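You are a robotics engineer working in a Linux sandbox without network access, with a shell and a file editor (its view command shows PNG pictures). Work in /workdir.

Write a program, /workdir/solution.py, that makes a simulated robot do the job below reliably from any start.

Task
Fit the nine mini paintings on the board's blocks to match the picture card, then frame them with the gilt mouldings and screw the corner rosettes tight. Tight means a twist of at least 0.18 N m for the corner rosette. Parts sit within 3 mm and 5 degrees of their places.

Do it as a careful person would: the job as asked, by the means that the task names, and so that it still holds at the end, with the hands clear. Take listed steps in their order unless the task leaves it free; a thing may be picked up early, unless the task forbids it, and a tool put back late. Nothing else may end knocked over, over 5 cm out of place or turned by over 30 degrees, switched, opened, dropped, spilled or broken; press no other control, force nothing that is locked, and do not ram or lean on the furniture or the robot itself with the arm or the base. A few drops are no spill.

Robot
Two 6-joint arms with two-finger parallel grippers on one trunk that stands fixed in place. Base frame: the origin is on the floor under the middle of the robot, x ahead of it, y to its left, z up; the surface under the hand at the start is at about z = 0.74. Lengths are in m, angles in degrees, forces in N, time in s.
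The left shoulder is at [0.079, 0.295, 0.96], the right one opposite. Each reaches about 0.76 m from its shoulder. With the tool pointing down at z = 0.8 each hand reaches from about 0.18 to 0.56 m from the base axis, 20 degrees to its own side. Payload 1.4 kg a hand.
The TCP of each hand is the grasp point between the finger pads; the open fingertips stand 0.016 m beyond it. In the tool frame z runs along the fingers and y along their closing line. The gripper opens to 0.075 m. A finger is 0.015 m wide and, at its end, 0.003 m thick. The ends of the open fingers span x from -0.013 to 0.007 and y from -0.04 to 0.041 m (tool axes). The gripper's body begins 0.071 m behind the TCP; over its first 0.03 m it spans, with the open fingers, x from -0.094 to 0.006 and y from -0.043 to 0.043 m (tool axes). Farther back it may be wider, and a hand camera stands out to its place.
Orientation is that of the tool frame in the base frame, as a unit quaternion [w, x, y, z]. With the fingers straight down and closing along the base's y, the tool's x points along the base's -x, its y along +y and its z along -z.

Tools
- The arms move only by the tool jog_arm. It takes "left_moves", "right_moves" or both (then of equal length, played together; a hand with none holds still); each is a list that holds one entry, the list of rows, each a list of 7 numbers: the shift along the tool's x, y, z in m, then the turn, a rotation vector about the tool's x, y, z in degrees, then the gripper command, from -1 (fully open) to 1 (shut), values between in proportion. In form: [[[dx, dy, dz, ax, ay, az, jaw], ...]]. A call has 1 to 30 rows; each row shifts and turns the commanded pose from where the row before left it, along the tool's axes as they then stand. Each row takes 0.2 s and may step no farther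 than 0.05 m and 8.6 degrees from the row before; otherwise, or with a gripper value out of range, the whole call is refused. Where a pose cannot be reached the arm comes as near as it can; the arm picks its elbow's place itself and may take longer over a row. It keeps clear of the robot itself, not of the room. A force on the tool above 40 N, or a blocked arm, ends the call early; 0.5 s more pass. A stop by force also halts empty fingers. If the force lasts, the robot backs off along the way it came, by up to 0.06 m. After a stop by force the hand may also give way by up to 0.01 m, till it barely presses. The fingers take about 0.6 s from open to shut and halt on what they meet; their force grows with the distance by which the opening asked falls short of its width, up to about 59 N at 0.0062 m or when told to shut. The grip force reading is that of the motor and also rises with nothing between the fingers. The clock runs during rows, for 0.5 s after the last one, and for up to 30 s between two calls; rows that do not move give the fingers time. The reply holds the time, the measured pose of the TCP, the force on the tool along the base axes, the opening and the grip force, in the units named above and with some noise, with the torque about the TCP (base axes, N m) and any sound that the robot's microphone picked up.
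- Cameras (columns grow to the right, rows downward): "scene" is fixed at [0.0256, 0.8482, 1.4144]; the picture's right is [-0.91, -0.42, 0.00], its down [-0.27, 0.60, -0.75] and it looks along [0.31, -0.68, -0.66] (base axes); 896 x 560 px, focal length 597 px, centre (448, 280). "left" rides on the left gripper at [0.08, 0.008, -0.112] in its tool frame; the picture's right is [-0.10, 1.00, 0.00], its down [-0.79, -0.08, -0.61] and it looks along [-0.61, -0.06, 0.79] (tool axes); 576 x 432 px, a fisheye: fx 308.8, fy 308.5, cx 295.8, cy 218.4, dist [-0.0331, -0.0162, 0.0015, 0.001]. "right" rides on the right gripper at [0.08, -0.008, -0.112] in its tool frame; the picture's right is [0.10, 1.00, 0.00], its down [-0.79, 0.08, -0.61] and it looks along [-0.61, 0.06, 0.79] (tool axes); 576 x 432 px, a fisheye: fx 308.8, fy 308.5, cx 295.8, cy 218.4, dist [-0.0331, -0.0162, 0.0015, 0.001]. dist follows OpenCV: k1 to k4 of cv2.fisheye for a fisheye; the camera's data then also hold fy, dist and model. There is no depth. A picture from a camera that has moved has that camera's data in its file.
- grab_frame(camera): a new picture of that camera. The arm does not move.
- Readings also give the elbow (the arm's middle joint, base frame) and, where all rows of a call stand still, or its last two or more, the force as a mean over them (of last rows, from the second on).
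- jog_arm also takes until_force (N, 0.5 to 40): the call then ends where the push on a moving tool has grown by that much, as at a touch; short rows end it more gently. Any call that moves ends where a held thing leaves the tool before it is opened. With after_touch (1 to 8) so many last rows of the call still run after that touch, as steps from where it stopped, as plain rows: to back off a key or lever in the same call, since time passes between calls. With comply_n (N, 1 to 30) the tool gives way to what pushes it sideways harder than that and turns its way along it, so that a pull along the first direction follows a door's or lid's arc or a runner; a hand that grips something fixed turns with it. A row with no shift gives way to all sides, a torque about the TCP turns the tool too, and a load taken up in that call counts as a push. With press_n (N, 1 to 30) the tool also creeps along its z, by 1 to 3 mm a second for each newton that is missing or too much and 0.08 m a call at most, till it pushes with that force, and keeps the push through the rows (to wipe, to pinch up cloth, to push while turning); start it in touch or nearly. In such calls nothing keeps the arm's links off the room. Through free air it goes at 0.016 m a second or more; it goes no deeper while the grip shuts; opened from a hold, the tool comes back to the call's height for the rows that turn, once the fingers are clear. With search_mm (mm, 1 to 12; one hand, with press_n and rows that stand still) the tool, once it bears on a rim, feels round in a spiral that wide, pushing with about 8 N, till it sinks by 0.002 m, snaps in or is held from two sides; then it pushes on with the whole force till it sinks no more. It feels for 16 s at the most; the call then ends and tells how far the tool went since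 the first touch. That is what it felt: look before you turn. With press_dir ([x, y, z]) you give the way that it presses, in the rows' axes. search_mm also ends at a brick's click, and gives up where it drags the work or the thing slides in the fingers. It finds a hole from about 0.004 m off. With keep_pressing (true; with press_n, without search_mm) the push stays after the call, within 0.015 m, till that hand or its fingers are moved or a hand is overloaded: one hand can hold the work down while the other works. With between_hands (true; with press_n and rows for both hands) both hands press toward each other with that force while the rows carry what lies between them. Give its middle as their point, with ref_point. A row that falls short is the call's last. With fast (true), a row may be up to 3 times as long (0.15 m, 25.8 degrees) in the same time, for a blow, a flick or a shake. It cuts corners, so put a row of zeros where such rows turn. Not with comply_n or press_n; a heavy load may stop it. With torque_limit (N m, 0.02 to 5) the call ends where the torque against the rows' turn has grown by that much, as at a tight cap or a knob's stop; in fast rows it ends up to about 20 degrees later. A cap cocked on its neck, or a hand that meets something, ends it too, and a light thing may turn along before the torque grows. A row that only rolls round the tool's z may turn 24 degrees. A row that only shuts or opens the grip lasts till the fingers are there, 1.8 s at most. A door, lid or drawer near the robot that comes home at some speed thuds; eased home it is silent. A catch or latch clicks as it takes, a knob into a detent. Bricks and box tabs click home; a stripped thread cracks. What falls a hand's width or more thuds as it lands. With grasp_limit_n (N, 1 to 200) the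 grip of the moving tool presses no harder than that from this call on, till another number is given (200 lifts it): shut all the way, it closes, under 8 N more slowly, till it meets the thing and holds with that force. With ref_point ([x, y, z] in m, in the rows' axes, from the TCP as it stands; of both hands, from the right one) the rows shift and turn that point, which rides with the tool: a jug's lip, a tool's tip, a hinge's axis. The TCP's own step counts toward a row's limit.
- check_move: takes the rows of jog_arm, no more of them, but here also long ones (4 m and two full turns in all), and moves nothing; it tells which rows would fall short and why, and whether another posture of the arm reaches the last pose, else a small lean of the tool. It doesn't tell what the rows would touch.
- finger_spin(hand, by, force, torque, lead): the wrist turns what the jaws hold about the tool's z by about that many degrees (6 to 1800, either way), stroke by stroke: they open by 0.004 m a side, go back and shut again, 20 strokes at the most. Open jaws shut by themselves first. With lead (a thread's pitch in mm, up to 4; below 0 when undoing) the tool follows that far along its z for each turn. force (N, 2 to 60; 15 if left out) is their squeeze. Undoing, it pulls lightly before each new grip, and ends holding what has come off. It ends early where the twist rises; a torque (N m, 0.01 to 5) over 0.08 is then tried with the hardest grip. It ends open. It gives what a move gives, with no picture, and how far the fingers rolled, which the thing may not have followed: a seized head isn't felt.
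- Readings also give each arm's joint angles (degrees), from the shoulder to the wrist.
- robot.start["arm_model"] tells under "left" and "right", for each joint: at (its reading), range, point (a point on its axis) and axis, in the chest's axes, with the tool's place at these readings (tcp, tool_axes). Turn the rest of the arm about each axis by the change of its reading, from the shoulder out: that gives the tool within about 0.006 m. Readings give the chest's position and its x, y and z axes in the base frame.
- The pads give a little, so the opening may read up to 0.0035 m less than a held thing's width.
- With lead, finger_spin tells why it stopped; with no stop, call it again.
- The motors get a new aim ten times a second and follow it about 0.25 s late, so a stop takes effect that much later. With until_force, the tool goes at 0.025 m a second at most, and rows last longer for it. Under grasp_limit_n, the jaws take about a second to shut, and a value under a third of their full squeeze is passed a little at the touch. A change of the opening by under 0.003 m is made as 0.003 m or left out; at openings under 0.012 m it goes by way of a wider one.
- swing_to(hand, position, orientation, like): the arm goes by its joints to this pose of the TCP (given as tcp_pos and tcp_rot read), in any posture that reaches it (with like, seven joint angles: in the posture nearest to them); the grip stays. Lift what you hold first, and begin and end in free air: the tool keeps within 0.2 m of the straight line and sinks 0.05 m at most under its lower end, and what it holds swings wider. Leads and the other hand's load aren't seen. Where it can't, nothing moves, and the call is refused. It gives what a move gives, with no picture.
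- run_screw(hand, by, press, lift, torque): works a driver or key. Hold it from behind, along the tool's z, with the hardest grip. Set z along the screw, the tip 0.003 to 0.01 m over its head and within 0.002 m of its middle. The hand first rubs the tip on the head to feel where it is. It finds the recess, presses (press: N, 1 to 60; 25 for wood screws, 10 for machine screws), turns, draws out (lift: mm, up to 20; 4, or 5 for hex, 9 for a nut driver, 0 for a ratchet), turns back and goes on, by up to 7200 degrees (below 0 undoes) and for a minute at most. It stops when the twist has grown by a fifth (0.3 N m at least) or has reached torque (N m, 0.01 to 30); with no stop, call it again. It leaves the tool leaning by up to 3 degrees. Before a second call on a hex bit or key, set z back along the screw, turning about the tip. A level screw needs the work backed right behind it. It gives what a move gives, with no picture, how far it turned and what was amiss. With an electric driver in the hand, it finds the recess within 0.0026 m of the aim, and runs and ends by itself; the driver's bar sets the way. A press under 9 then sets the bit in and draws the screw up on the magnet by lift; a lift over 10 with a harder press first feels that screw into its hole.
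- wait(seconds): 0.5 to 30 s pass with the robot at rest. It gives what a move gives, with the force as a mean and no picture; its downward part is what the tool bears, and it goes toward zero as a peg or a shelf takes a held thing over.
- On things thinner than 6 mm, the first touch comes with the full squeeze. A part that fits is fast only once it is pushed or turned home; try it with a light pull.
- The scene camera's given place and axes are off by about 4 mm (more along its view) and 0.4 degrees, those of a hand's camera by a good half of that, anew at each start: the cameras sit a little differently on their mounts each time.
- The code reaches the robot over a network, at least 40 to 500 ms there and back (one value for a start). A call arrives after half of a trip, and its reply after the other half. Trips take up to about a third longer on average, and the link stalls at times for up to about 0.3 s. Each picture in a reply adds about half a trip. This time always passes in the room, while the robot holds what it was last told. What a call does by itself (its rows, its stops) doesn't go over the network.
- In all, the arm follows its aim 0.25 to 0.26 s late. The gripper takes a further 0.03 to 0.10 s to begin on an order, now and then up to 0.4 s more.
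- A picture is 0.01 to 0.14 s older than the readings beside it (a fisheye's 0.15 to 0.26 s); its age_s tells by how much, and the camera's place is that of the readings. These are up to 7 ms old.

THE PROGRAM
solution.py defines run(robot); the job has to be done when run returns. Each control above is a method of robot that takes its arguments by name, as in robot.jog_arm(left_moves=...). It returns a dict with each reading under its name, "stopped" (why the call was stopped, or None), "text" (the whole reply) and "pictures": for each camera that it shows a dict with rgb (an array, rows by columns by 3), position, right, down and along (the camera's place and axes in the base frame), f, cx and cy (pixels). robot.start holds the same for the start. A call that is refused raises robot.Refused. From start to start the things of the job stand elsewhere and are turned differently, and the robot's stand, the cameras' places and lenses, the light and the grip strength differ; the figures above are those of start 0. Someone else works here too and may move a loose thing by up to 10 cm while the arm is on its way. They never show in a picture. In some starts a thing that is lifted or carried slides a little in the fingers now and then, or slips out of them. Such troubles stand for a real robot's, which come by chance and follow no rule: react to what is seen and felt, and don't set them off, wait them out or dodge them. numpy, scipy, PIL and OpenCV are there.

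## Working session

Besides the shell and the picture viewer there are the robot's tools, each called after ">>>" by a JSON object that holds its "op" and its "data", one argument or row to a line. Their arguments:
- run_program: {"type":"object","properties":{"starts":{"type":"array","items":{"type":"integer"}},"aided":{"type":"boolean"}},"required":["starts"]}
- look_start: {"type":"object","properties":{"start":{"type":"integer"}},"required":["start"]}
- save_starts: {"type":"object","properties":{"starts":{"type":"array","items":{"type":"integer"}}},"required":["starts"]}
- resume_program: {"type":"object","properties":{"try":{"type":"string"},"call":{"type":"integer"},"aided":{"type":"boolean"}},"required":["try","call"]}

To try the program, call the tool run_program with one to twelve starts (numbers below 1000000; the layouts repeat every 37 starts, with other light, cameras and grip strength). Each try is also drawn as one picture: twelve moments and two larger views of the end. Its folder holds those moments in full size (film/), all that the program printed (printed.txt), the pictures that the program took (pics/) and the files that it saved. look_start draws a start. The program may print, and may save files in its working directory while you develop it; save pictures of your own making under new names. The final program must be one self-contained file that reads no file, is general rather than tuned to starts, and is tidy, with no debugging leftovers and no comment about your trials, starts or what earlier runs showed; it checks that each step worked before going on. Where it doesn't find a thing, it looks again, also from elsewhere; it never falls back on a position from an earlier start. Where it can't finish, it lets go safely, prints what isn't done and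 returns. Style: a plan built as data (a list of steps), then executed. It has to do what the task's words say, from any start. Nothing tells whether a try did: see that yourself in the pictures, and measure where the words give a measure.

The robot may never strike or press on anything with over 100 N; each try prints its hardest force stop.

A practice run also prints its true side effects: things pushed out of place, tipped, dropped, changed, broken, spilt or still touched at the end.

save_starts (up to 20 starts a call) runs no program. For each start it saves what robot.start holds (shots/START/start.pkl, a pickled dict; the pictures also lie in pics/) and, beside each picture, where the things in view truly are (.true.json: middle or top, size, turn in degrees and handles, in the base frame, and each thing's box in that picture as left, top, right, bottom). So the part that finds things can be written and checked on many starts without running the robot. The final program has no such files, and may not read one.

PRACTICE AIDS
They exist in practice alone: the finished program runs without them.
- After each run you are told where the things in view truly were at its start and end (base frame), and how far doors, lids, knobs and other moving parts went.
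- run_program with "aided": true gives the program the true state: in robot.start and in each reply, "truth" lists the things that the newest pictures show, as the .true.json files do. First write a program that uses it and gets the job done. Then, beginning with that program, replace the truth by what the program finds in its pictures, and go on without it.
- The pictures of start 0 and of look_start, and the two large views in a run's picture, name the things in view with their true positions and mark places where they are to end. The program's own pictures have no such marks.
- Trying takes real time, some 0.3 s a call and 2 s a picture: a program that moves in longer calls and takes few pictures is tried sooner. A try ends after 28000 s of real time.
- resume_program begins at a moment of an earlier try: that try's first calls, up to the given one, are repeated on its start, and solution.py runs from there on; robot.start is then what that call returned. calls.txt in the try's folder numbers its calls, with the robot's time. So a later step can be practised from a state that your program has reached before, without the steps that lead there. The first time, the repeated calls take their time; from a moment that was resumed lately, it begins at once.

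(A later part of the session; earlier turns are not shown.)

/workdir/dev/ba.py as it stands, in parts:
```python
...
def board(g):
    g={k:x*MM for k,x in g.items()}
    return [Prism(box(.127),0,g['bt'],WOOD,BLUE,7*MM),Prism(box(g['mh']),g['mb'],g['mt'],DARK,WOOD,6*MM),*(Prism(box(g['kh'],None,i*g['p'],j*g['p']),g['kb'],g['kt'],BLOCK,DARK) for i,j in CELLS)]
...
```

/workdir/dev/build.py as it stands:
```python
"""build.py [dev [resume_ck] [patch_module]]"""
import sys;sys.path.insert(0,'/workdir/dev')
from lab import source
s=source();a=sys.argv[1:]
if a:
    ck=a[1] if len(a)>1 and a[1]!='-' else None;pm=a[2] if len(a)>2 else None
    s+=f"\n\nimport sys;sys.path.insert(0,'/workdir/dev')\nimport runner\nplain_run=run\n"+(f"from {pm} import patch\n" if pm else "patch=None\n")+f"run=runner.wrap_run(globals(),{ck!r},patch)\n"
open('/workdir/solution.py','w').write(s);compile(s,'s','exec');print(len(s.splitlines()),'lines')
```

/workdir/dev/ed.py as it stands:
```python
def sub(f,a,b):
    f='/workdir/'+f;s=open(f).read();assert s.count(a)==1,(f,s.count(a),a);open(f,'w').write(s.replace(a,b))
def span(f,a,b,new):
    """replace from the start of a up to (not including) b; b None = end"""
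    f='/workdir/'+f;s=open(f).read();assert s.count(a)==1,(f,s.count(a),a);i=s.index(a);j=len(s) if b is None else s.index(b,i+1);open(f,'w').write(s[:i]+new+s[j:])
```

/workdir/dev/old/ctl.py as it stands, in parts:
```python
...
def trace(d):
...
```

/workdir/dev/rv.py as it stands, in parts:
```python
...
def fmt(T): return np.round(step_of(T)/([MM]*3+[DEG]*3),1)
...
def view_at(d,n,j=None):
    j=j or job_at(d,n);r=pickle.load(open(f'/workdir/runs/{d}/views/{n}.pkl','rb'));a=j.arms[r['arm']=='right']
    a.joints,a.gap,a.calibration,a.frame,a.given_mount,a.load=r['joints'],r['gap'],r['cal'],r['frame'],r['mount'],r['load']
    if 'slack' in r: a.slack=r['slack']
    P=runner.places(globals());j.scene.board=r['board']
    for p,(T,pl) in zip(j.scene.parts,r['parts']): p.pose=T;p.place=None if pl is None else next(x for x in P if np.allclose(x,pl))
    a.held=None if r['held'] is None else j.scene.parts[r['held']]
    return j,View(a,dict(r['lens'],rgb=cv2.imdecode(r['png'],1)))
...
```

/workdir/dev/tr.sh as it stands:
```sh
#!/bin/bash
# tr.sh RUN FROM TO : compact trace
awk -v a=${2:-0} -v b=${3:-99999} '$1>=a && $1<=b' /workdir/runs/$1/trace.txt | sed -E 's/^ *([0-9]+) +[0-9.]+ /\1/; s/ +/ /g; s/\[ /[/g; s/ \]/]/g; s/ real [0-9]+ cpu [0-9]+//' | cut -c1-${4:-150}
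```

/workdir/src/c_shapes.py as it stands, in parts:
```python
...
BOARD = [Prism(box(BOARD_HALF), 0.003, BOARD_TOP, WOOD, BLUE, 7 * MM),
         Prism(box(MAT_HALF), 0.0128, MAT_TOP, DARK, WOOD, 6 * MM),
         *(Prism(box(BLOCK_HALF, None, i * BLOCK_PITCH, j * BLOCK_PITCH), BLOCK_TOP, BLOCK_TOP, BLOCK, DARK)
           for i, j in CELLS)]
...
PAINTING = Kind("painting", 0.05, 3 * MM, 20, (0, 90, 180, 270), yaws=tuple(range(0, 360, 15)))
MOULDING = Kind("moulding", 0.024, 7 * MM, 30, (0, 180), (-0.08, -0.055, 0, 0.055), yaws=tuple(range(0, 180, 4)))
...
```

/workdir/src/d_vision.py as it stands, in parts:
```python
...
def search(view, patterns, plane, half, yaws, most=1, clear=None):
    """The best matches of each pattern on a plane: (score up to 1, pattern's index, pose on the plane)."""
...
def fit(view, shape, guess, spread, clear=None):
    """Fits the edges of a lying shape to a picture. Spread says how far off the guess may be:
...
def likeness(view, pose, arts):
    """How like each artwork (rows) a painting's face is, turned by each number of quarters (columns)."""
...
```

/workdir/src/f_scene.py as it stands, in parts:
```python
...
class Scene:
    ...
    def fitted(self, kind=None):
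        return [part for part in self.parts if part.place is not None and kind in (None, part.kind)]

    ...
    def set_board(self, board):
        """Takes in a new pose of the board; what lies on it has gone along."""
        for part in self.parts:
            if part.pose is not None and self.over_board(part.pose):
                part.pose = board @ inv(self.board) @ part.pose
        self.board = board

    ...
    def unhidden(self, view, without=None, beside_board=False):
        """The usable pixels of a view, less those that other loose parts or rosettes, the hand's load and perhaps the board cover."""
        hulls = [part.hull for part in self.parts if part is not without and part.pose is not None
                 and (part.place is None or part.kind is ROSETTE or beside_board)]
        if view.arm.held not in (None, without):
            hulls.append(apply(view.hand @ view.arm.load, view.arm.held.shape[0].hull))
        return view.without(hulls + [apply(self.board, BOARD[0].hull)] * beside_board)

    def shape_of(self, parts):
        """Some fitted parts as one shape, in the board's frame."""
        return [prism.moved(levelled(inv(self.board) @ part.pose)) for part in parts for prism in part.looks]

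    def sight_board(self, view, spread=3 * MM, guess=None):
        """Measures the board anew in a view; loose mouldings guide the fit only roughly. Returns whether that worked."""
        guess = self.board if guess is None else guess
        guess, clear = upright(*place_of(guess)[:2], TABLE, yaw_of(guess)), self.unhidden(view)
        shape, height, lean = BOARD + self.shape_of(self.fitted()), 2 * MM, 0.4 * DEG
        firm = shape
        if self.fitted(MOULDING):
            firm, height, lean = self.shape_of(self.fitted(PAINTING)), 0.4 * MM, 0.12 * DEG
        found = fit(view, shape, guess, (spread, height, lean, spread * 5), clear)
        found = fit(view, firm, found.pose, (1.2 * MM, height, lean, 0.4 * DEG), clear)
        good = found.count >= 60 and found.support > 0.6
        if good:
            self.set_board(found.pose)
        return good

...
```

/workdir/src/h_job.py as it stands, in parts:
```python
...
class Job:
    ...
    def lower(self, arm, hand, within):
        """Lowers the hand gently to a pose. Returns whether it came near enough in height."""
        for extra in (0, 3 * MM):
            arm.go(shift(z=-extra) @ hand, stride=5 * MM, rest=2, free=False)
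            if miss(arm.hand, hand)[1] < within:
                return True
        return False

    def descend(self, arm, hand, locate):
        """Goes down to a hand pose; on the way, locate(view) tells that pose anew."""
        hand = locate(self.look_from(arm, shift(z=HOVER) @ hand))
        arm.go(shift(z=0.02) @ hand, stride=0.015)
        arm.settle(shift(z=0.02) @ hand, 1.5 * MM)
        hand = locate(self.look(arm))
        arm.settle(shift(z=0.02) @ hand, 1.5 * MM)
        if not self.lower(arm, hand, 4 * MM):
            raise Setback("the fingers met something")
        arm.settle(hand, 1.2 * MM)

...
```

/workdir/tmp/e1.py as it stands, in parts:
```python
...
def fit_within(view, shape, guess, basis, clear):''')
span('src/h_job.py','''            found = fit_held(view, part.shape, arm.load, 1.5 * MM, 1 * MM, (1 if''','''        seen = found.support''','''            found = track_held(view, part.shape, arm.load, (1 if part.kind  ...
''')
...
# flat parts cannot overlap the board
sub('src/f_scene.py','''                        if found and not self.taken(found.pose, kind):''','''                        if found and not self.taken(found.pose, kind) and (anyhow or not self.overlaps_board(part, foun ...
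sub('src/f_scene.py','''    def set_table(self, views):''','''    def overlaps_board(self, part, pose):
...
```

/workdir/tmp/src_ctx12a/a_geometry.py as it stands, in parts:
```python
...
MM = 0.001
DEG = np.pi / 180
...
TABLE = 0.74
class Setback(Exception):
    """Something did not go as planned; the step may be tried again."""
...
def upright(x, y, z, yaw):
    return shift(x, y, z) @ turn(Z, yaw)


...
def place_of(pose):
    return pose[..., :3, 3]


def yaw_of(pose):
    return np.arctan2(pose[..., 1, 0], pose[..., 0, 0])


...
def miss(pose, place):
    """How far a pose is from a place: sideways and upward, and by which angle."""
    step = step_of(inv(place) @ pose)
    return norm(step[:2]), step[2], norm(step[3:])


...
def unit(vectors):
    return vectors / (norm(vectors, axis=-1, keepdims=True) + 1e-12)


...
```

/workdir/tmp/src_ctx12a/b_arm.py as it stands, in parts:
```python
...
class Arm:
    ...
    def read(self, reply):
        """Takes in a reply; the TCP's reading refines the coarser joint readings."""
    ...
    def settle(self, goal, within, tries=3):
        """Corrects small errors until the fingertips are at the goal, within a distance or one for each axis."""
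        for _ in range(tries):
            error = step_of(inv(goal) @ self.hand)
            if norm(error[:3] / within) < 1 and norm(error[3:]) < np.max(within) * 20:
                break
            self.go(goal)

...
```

```bash
cd /workdir; grep -n "=====\|SETBACK" runs/049_start43/trace.txt | awk '$2>1000 || $1 ~ /:1[0-9][0-9][0-9]/' | grep -v "check moulding\|recover" | cut -c1-110 | tail -32; n=$(grep "SETBACK.*board is not" runs/049_start43/trace.txt | head -1 | awk '{print $1}'); echo $n;  bash dev/tr.sh 049_start43 $((n-25)) $((n+8)) 150
```

```text
472:1053 1603.2  ===== tighten rosette 1 real 1417 cpu 131
473:1055 1607.4  SETBACK Setback('the board is not where it was')
495:1090 1687.3  ===== tighten rosette 2 real 1462 cpu 135
554:1263 2004.2  ===== tighten rosette 3 real 1878 cpu 141
610:1392 2264.7  ===== tighten rosette 4 real 2282 cpu 148
663:1521 2515.0  ===== tighten rosette 1 real 2693 cpu 154
664:1523 2519.2  SETBACK Setback('the board is not where it was')
678:1540 2553.4  ===== tighten rosette 1 real 2715 cpu 156
679:1542 2557.9  SETBACK Setback('the board is not where it was')
693:1559 2591.9  ===== tighten rosette 1 real 2738 cpu 159
694:1561 2596.1  SETBACK Setback('the board is not where it was')
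708:1578 2630.1  ===== tighten rosette 1 real 2760 cpu 161
709:1580 2634.3  SETBACK Setback('the board is not where it was')
723:1597 2668.5  ===== tighten rosette 1 real 2782 cpu 163
724:1599 2672.9  SETBACK Setback('the board is not where it was')
738:1616 2707.1  ===== tighten rosette 1 real 2805 cpu 166
739:1618 2711.3  SETBACK Setback('the board is not where it was')
753:1635 2745.4  ===== tighten rosette 1 real 2826 cpu 168
754:1637 2749.7  SETBACK Setback('the board is not where it was')
768:1654 2783.9  ===== clear the hands real 2848 cpu 171
769:1655 2789.0  ===== clear the hands real 2850 cpu 171
1055
1030 look_at left (0.402 0.172 0.877 h-90 t20) eye [6. 147. 219.] n939 s0.85
1030 gaps [3.2 2.4] n66 s1.00
1030 nudge 0.00 0.0 0.03
1033 lower [-0.7 -0.2 0.8 0. 0.3 -0.3] True
1037 look_at left (0.400 0.170 0.878 h-90 t20) eye [5. 144. 220.] n917 s0.83
1037 gaps [-0.6 0.4] n67 s1.00
1037 ===== check moulding 3
1040 look_at right (0.400 -0.126 0.880 h90 t20) eye [-11. 152. 225.] n894 s0.81
1040 gaps [0.8 1.5] n66 s1.00
1040 nudge 0.06 0.0 0.03
1045 lower [-0.7 2.7 -1.9 0.6 0.6 -0.1] True
1050 look_at right (0.401 -0.126 0.879 h90 t20) eye [-11. 152. 224.] n890 s0.81
1050 gaps [-0.5 0.2] n67 s1.00
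1050 ===== check moulding 4
1053 look_at left (0.256 0.025 0.879 h-0 t20) eye [8. 141. 223.] n956 s0.86
1053 gaps [0.9 0.8] n66 s0.99
1053 ===== tighten rosette 1
1055 SETBACK Setback('the board is not where it was')
1055 ===== recover
1061 ===== check moulding 1
```

```bash
cd /workdir/dev; python rv.py 049_start43 1055,1523 2 1.3; python - <<'E'
from rv import *
for n in (1055,1523):
    j,v=view_at('049_start43',n);S=j.scene
    print(place_of(v.hand).round(3)*1000,yaw_of(v.hand)/DEG)
    clear=S.unhidden(v);g=S.board
    f=fit(v,BOARD+S.shape_of(S.fitted()),g,(3*MM,.4*MM,.12*DEG,.015),clear);print(f.count,f.support,fmt(inv(g)@f.pose))
    f=fit(v,S.shape_of(S.fitted(PAINTING)),f.pose,(1.2*MM,.4*MM,.12*DEG,.4*DEG),clear);print(f.count,f.support,fmt(inv(g)@f.pose))
E
```

```text
[514. 137. 797.] 89.66367695585132
346 0.6313868613138686 [-0.4  1.4 -0.3 -0.  -0.  -0.3]
194 0.5672514619883041 [-0.4  1.4 -0.4 -0.  -0.  -0.2]
[515. 133. 800.] 85.94428775990198
402 0.708994708994709 [-1.1  1.6 -0.9 -0.1  0.  -0.2]
204 0.576271186440678 [-0.8  1.7 -1.  -0.1  0.  -0.2]
```

View /workdir/tmp/a.png

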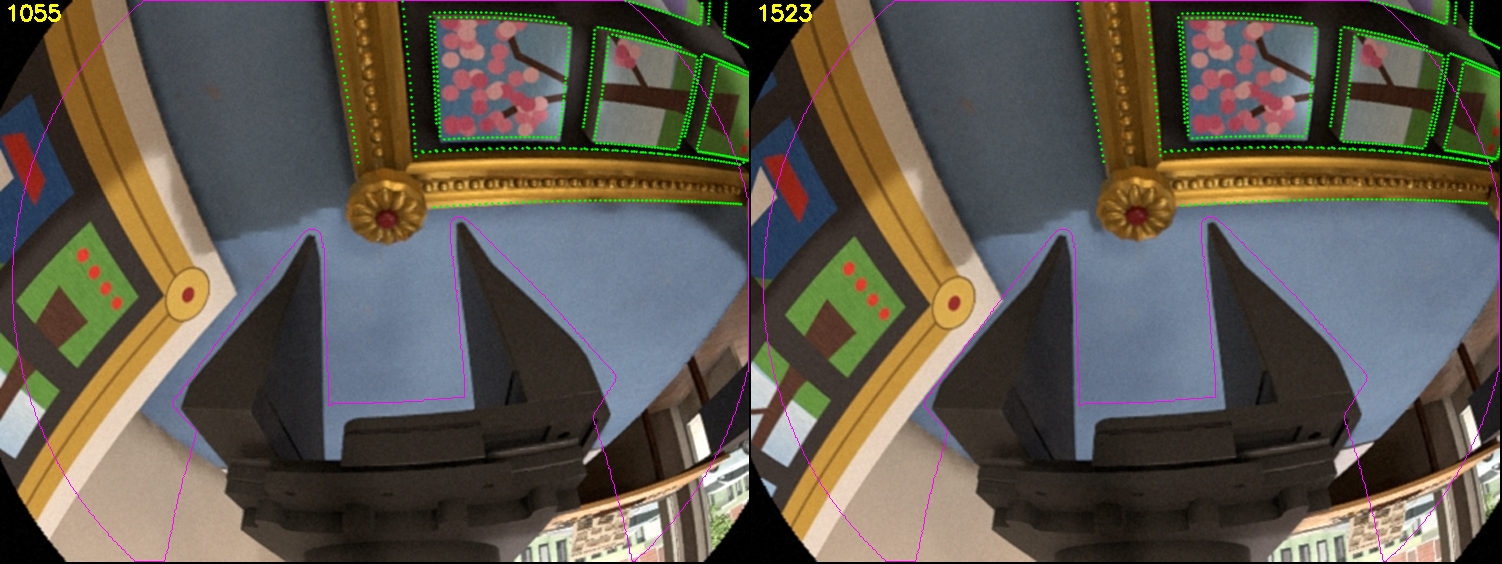

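```bash
cd /workdir/dev; cat > t_board.py <<'E'
import re,sys
from rv import *
rng=np.random.default_rng(1);G=[];W=[]
def meas(S,v,guess):
    guess=upright(*place_of(guess)[:2],TABLE,yaw_of(guess));clear=S.unhidden(v)
    shape,height,lean=BOARD+S.shape_of(S.fitted()),2*MM,.4*DEG;firm=shape
    if S.fitted(MOULDING): firm,height,lean=S.shape_of(S.fitted(PAINTING)),.4*MM,.12*DEG
    a=fit(v,shape,guess,(3*MM,height,lean,.015),clear);b=fit(v,firm,a.pose,(1.2*MM,height,lean,.4*DEG),clear);return a,b
for run in sys.argv[1:]:
    L=open(f'/workdir/runs/{run}/trace.txt').read().splitlines()
    ns=sorted({int(m.group(1)) for l in L if (m:=re.search(r'^\s*(\d+).*?(see_work|sits|look_at) ',l))})
    for n in ns[::3]:
        try: j,v=view_at(run,n)
        except Exception: continue
        S=j.scene;a,b=meas(S,v,S.board);G.append((a.count,a.support,b.count,b.support,len(S.fitted())))
        if b.support<.68: print(run,n,np.round(np.array(G[-1])*[1,100,1,100,1]))
        d=rng.uniform(.012,.05)*unit(rng.normal(size=2));a2,b2=meas(S,v,S.board@upright(*d,0,rng.normal(0,3*DEG)))
        if miss(b2.pose,b.pose)[0]>.004: W.append((a2.count,a2.support,b2.count,b2.support,len(S.fitted())))
G,W=np.array(G),np.array(W);np.set_printoptions(precision=2)
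print(len(G),np.percentile(G,[0,1,5,50],axis=0));print(len(W),np.percentile(W,[50,90,97,99,100],axis=0))
E
time python t_board.py 049_start43 049_start3712 049_start3709 049_start3701 049_start3732 2>&1 | tail -40
```

```text
386 [[240.     0.64 143.     0.77   0.  ]
 [248.55   0.68 229.4    0.77   0.  ]
 [329.     0.72 268.     0.82   1.  ]
 [868.5    0.88 781.5    0.91  14.  ]]
379 [[264.     0.26 250.     0.31  14.  ]
 [554.2    0.49 492.4    0.54  17.  ]
 [708.98   0.54 581.26   0.6   17.  ]
 [817.44   0.57 665.64   0.63  17.  ]
 [883.     0.65 707.     0.66  17.  ]]
real	3m28.850s
user	6m24.977s
sys	0m2.311s
```

```bash
cd /workdir; for r in 049_start3712 049_start3709; do grep "SETBACK" runs/$r/trace.txt | cut -c1-90; done; n=$(grep "SETBACK" runs/049_start3712/trace.txt | head -1 | awk '{print $1}'); bash dev/tr.sh 049_start3712 $((n-22)) $((n+1)) 130; n=$(grep "SETBACK" runs/049_start3712/trace.txt | tail -1 | awk '{print $1}'); bash dev/tr.sh 049_start3712 $((n-22)) $((n+1)) 130
```

```text
1148 1674.6  SETBACK Setback('the fingers did not close on the rosette')
1457 2230.9  SETBACK Setback('the fingers did not close on the rosette')
 366  590.8  SETBACK Setback('the spot on the table is not free')
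 392  627.9  SETBACK Setback('stopped in row 15 (left hand): the held thing left the tool;
 414  684.1  SETBACK Setback('the fingers met something')
 427  700.3  SETBACK Setback('the fingers met something')
 439  715.4  SETBACK Setback('the fingers met something')
1129 stroke False z31.6 turned 180 T -0.03 F [-1.7 0.8 -0.1] gap 0.0307
1133 sits True [0.2 -0.1 -6. 0. 0. 0.] n32 s1.00 B [399.8 13.7 741.1 0.3]
1135 lower [-0.8 -3.7 1.8 -0.7 0.3 0.4] True
1138 stroke False z31.8 turned 179 T 0.03 F [-1.7 1. -2.9] gap 0.0307
1142 sits True [0.2 -0.2 -6.6 0. 0. 0.] n32 s1.00 B [399.6 13. 741.2 0.4]
1146 lower [-1.7 -3.9 -0.1 -0.7 0.4 0.2] True
1148 SETBACK Setback('the fingers did not close on the rosette')
1148 ===== recover
1438 sits True [-0.2 0.4 -7.3 -0. -0. -0.] n32 s1.00 B [399. 15.7 741.2 -0.6]
1439 lower [0.1 1.9 -0.8 0.5 0.1 0.4] True
1441 stroke False z29.9 turned 179 T 0.02 F [1.2 0.1 -3.3] gap 0.0302
1445 sits True [-0.2 0.5 -7.6 -0. 0. -0.] n32 s1.00 B [398. 16.5 740.1 -0.8]
1446 lower [0.3 1.3 1.2 0.3 -0. 0.2] True
1449 stroke False z30.2 turned 180 T 0.04 F [-0.6 -1.2 -1.6] gap 0.0304
1453 sits True [-0.3 0.4 -8.2 -0. -0. -0.] n32 s1.00 B [398.2 16.7 740.4 -0.9]
1454 lower [0.4 1.8 1.9 0.1 -0.1 -0.] True
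1456 ! jog_arm [('stopped', 'stopped in row 2 (left hand): the held thing left the tool; the commanded pose is now the measured on
1457 SETBACK Setback('the fingers did not close on the rosette')
1457 ===== recover
```

```bash
cd /workdir; bash dev/tr.sh 049_start3709 350 470 130 | grep -v "sight painting OK"; cd dev; python rv.py 049_start3709 363,409,411 3 1.0
```

```text
356 lower [-0.2 0.6 -0.8 0.1 -0.1 0.1] True
357 grasp gap 0.0488
360 see_load [-2.6 -0.7] p29.9 s1.00
360 lay_down (0.549 0.398 0.740 h53 t0)
363 see_load [-2.5 -0.7] p29.9 s0.90
366 lower [7.3 2.7 7.5 0.6 -0.8 -0.2] False
366 SETBACK Setback('the spot on the table is not free')
366 ===== recover
370 see_load [-8.4 -3.7] p31.4 s0.78
370 lay_down (0.567 0.316 0.740 h44 t0)
372 see_load [-8. -4.4] p31.1 s0.93
374 lower [2.6 0. 3.9 -0. -0. 0.1] True
381 ===== fit painting 8
381 take left painting 7 from (0.528 0.187 0.742 h74 t10) to (0.337 0.017 0.760 h-89 t10) final e0.0
387 lower [-0.3 0.1 0.7 0.2 0. 0.] True
388 grasp gap 0.0488
390 see_load [-0.5 -2.7] p10.2 s1.00
391 ! jog_arm [('stopped', 'stopped in row 15 (left hand): the held thing left the tool; the commanded pose is now the measured on
392 SETBACK Setback('stopped in row 15 (left hand): the held thing left the tool; the commanded pose is now the measured one')
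392 ===== recover
398 ===== find lost parts
398 find painting
400 sight moulding FAIL [1.8 -4. -1.5 0.1 -0.7 -0.1] n106 s0.57
400 ===== find lost parts
400 find moulding
403 sight moulding OK [-1.4 0.2 -1.2 -0.5 0.5 0.4] n169 s0.91
407 sight moulding OK [4.4 -5.1 -2.1 0.6 0.1 -0.6] n114 s0.66
407 ===== clear the board
407 take right painting 7 from (0.347 -0.006 0.764 h-2 t10) to (0.356 -0.163 0.743 h-62 t10) final e1.7
414 lower [1.9 2.6 8. 0.3 -0.2 0.2] False
414 SETBACK Setback('the fingers met something')
414 ===== recover
420 ===== clear the board
420 take right painting 7 from (0.349 -0.008 0.764 h-3 t10) to (0.348 -0.158 0.743 h-71 t10) final e1.7
427 lower [1.1 1.1 4.9 -0.1 0.1 0.1] False
427 SETBACK Setback('the fingers met something')
427 ===== recover
433 ===== clear the board
433 take right painting 7 from (0.351 -0.008 0.764 h-1 t20) to (0.337 -0.154 0.743 h106 t20) final e1.8
439 lower [1.9 1.2 4.8 -0.3 -0.1 0.1] False
439 SETBACK Setback('the fingers met something')
439 ===== recover
445 ===== clear the board
445 take right painting 7 from (0.349 -0.008 0.764 h-1 t-15) to (0.351 -0.158 0.743 h24 t-15) final e2.2
454 lower [-2.1 -0.2 3.8 -0.1 0.4 -0.1] True
458 grasp gap 0.0488
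460 see_load [3.6 -6.6] p-14.4 s0.87
460 lay_down (0.352 -0.158 0.740 h-66 t0)
462 see_load [3.7 -6.8] p-14.1 s1.00
464 lower [0.1 -0.4 4.5 0. -0.3 -0.1] True
468 ===== fit painting 9
468 take left painting 8 from (0.614 0.179 0.742 h-19 t20) to (0.336 -0.047 0.758 h-89 t20) final e0.3Traceback (most recent call last):
  File "/workdir/dev/rv.py", line 50, in <module>
    a=sys.argv;show(a[1],[int(x) for x in a[2].split(',')],int(a[3]) if len(a)>3 else 2,float(a[4]) if len(a)>4 else 1.3,int(a[5]) if len(a)>5 else None)
               ~~~~^^^^^^^^^^^^^^^^^^^^^^^^^^^^^^^^^^^^^^^^^^^^^^^^^^^^^^^^^^^^^^^^^^^^^^^^^^^^^^^^^^^^^^^^^^^^^^^^^^^^^^^^^^^^^^^^^^^^^^^^^^^^^^^^^^^^^^
  File "/workdir/dev/rv.py", line 39, in show
    j,v=view_at(d,n);it=[(BOARD+j.scene.shape_of(j.scene.fitted()),j.scene.board)]+[(p.shape,p.pose) for p in j.scene.loose() if p.pose is not None]
        ~~~~~~~^^^^^
  File "/workdir/dev/rv.py", line 20, in view_at
    j=j or job_at(d,n);r=pickle.load(open(f'/workdir/runs/{d}/views/{n}.pkl','rb'));a=j.arms[r['arm']=='right']
                                     ~~~~^^^^^^^^^^^^^^^^^^^^^^^^^^^^^^^^^^^^^^^^^
FileNotFoundError: [Errno 2] No such file or directory: '/workdir/runs/049_start3709/views/411.pkl'
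```

```bash
cd /workdir; python - <<'E'
import sys; sys.path.insert(0,'/workdir/dev')
from ed import *
span('src/f_scene.py','        good = found.count >= 60 and found.support > 0.6','        if good:\n            self.set_board','''        in_shade = found.support > 0.4 and any(likeness(view, found.pose @ part.place, [part.front[0].colour])[0, 0] > 0.75
                                               for part in self.fitted(PAINTING))
        good = found.count >= 60 and (found.support > 0.6 or in_shade)
''')
sub('src/f_scene.py','''"""Measures the board anew in a view; loose mouldings guide the fit only roughly. Returns whether that worked."""''','''"""Measures the board anew in a view; loose mouldings guide the fit only roughly. Where shade hides
        many edges, a painting's face has to bear it out. Returns whether that worked."""''')
sub('src/h_job.py','''        if not self.lower(arm, hand, 4 * MM):
            raise Setback("the fingers met something")
        arm.settle(hand, 1.2 * MM)''','''        if not self.lower(arm, hand, (4 + 2 * min(self.doubt, 1)) * MM):
            raise Setback("the fingers met something")
        arm.settle(hand, 1.2 * MM)''')
E
cd dev; python - <<'E'
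from rv import *
rng=np.random.default_rng(0);np.set_printoptions(precision=2)
for n in (1055,1523,1037,1053):
    j,v=view_at('049_start43',n);S=j.scene;B=S.board;print(S.sight_board(v),np.array([likeness(v,S.board@p.place,[p.front[0].colour])[0,0] for p in S.fitted(PAINTING)]))
    B=S.board;bad=0
    for k in range(25):
        S.set_board(B);ok=S.sight_board(v,guess=B@upright(*rng.uniform(.008,.04)*unit(rng.normal(size=2)),0,rng.normal(0,2*DEG)))
        if ok and miss(S.board,B)[0]>.003: bad+=1;print('  wrong',fmt(inv(B)@S.board))
E
```

```text
True [0.94 0.   0.   0.97 0.   0.   0.   0.   0.  ]
True [0.94 0.   0.   0.97 0.   0.   0.   0.   0.  ]
True [0.99 0.   0.99 0.98 0.95 0.99 0.92 0.94 0.98]
  wrong [ 0.  -9.8 -0.   0.1  0.1  0. ]
True [0.97 0.98 0.99 0.99 0.99 0.98 0.98 0.97 0.99]
  wrong [ -0.3 -15.2   0.3   0.2   0.1   0.4]
  wrong [ -0.3 -15.2   0.3   0.2   0.1   0.4]
  wrong [-15.8  -0.    0.2   0.1  -0.   -0.1]
  wrong [-15.8  -0.    0.2   0.1  -0.   -0.1]
  wrong [-15.8  -0.    0.2   0.1  -0.   -0.1]
```

```bash
cd /workdir; python - <<'E'
import sys; sys.path.insert(0,'/workdir/dev')
from ed import *
span('src/f_scene.py','        in_shade = found.support','        if good:\n            self.set_board','''        faces = [likeness(view, found.pose @ part.place, [part.front[0].colour])[0, 0] for part in self.fitted(PAINTING)]
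        good = found.count >= 60 and found.support > (0.6 if not any(faces) else 0.4 if max(faces) > 0.75 else 0.75)
''')
sub('src/f_scene.py','''Where shade hides
        many edges, a painting's face has to bear it out. Returns whether that worked."""''','''The fewer edges
        agree, the more a painting's face has to bear it out. Returns whether that worked."""''')
E
cd dev; cat > t_board2.py <<'E'
import re,sys
from rv import *
rng=np.random.default_rng(1);N=F=W=0
for run in sys.argv[1:]:
    L=open(f'/workdir/runs/{run}/trace.txt').read().splitlines()
    ns=sorted({int(m.group(1)) for l in L if (m:=re.search(r'^\s*(\d+).*?(see_work|sits|look_at) ',l))})
    for n in ns[1::4]:
        try: j,v=view_at(run,n)
        except Exception: continue
        S=j.scene;N+=1
        if not S.sight_board(v): F+=1;print('miss',run,n);continue
        B=S.board
        if S.sight_board(v,guess=B@upright(*rng.uniform(.008,.03)*unit(rng.normal(size=2)),0,rng.normal(0,2*DEG))) and miss(S.board,B)[0]>.003: W+=1;print('wrong',run,n,fmt(inv(B)@S.board),len(S.fitted()))
print(N,F,W)
E
export OMP_NUM_THREADS=1; (python t_board2.py 049_start43 049_start3712 049_start3709 > ../tmp/o1 2>&1 &  python t_board2.py 049_start3701 049_start3732 049_start3702 > ../tmp/o2 2>&1; wait); cat ../tmp/o1 ../tmp/o2
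```

```text
wrong 049_start3712 446 [-0.  -8.1 -0.   0.  -0.  -0. ] 7
wrong 049_start3709 343 [ 0.1 15.9 -0.2 -0.6 -0.  -0.1] 5
wrong 049_start3709 974 [  0.3 -16.   -0.2  -0.2  -0.1  -0.2] 16
176 0 3
wrong 049_start3701 964 [-7.2  0.1 -0.3 -0.  -0.1 -0. ] 17
wrong 049_start3701 998 [-8.3  0.1 -0.4 -0.  -0.  -0.1] 17
164 0 2
```

```bash
cd /workdir; python dev/build.py dev
du -sh runs; df -h /workdir | tail -1; nohup sh -c 'for i in $(seq 200); do free -m | sed -n 2p; sleep 40; done' > tmp/mem.log 2>&1 &
echo ok
```

```text
2114 lines
14G	runs
/dev/vda        252G   15G   67G  19% /
ok
```

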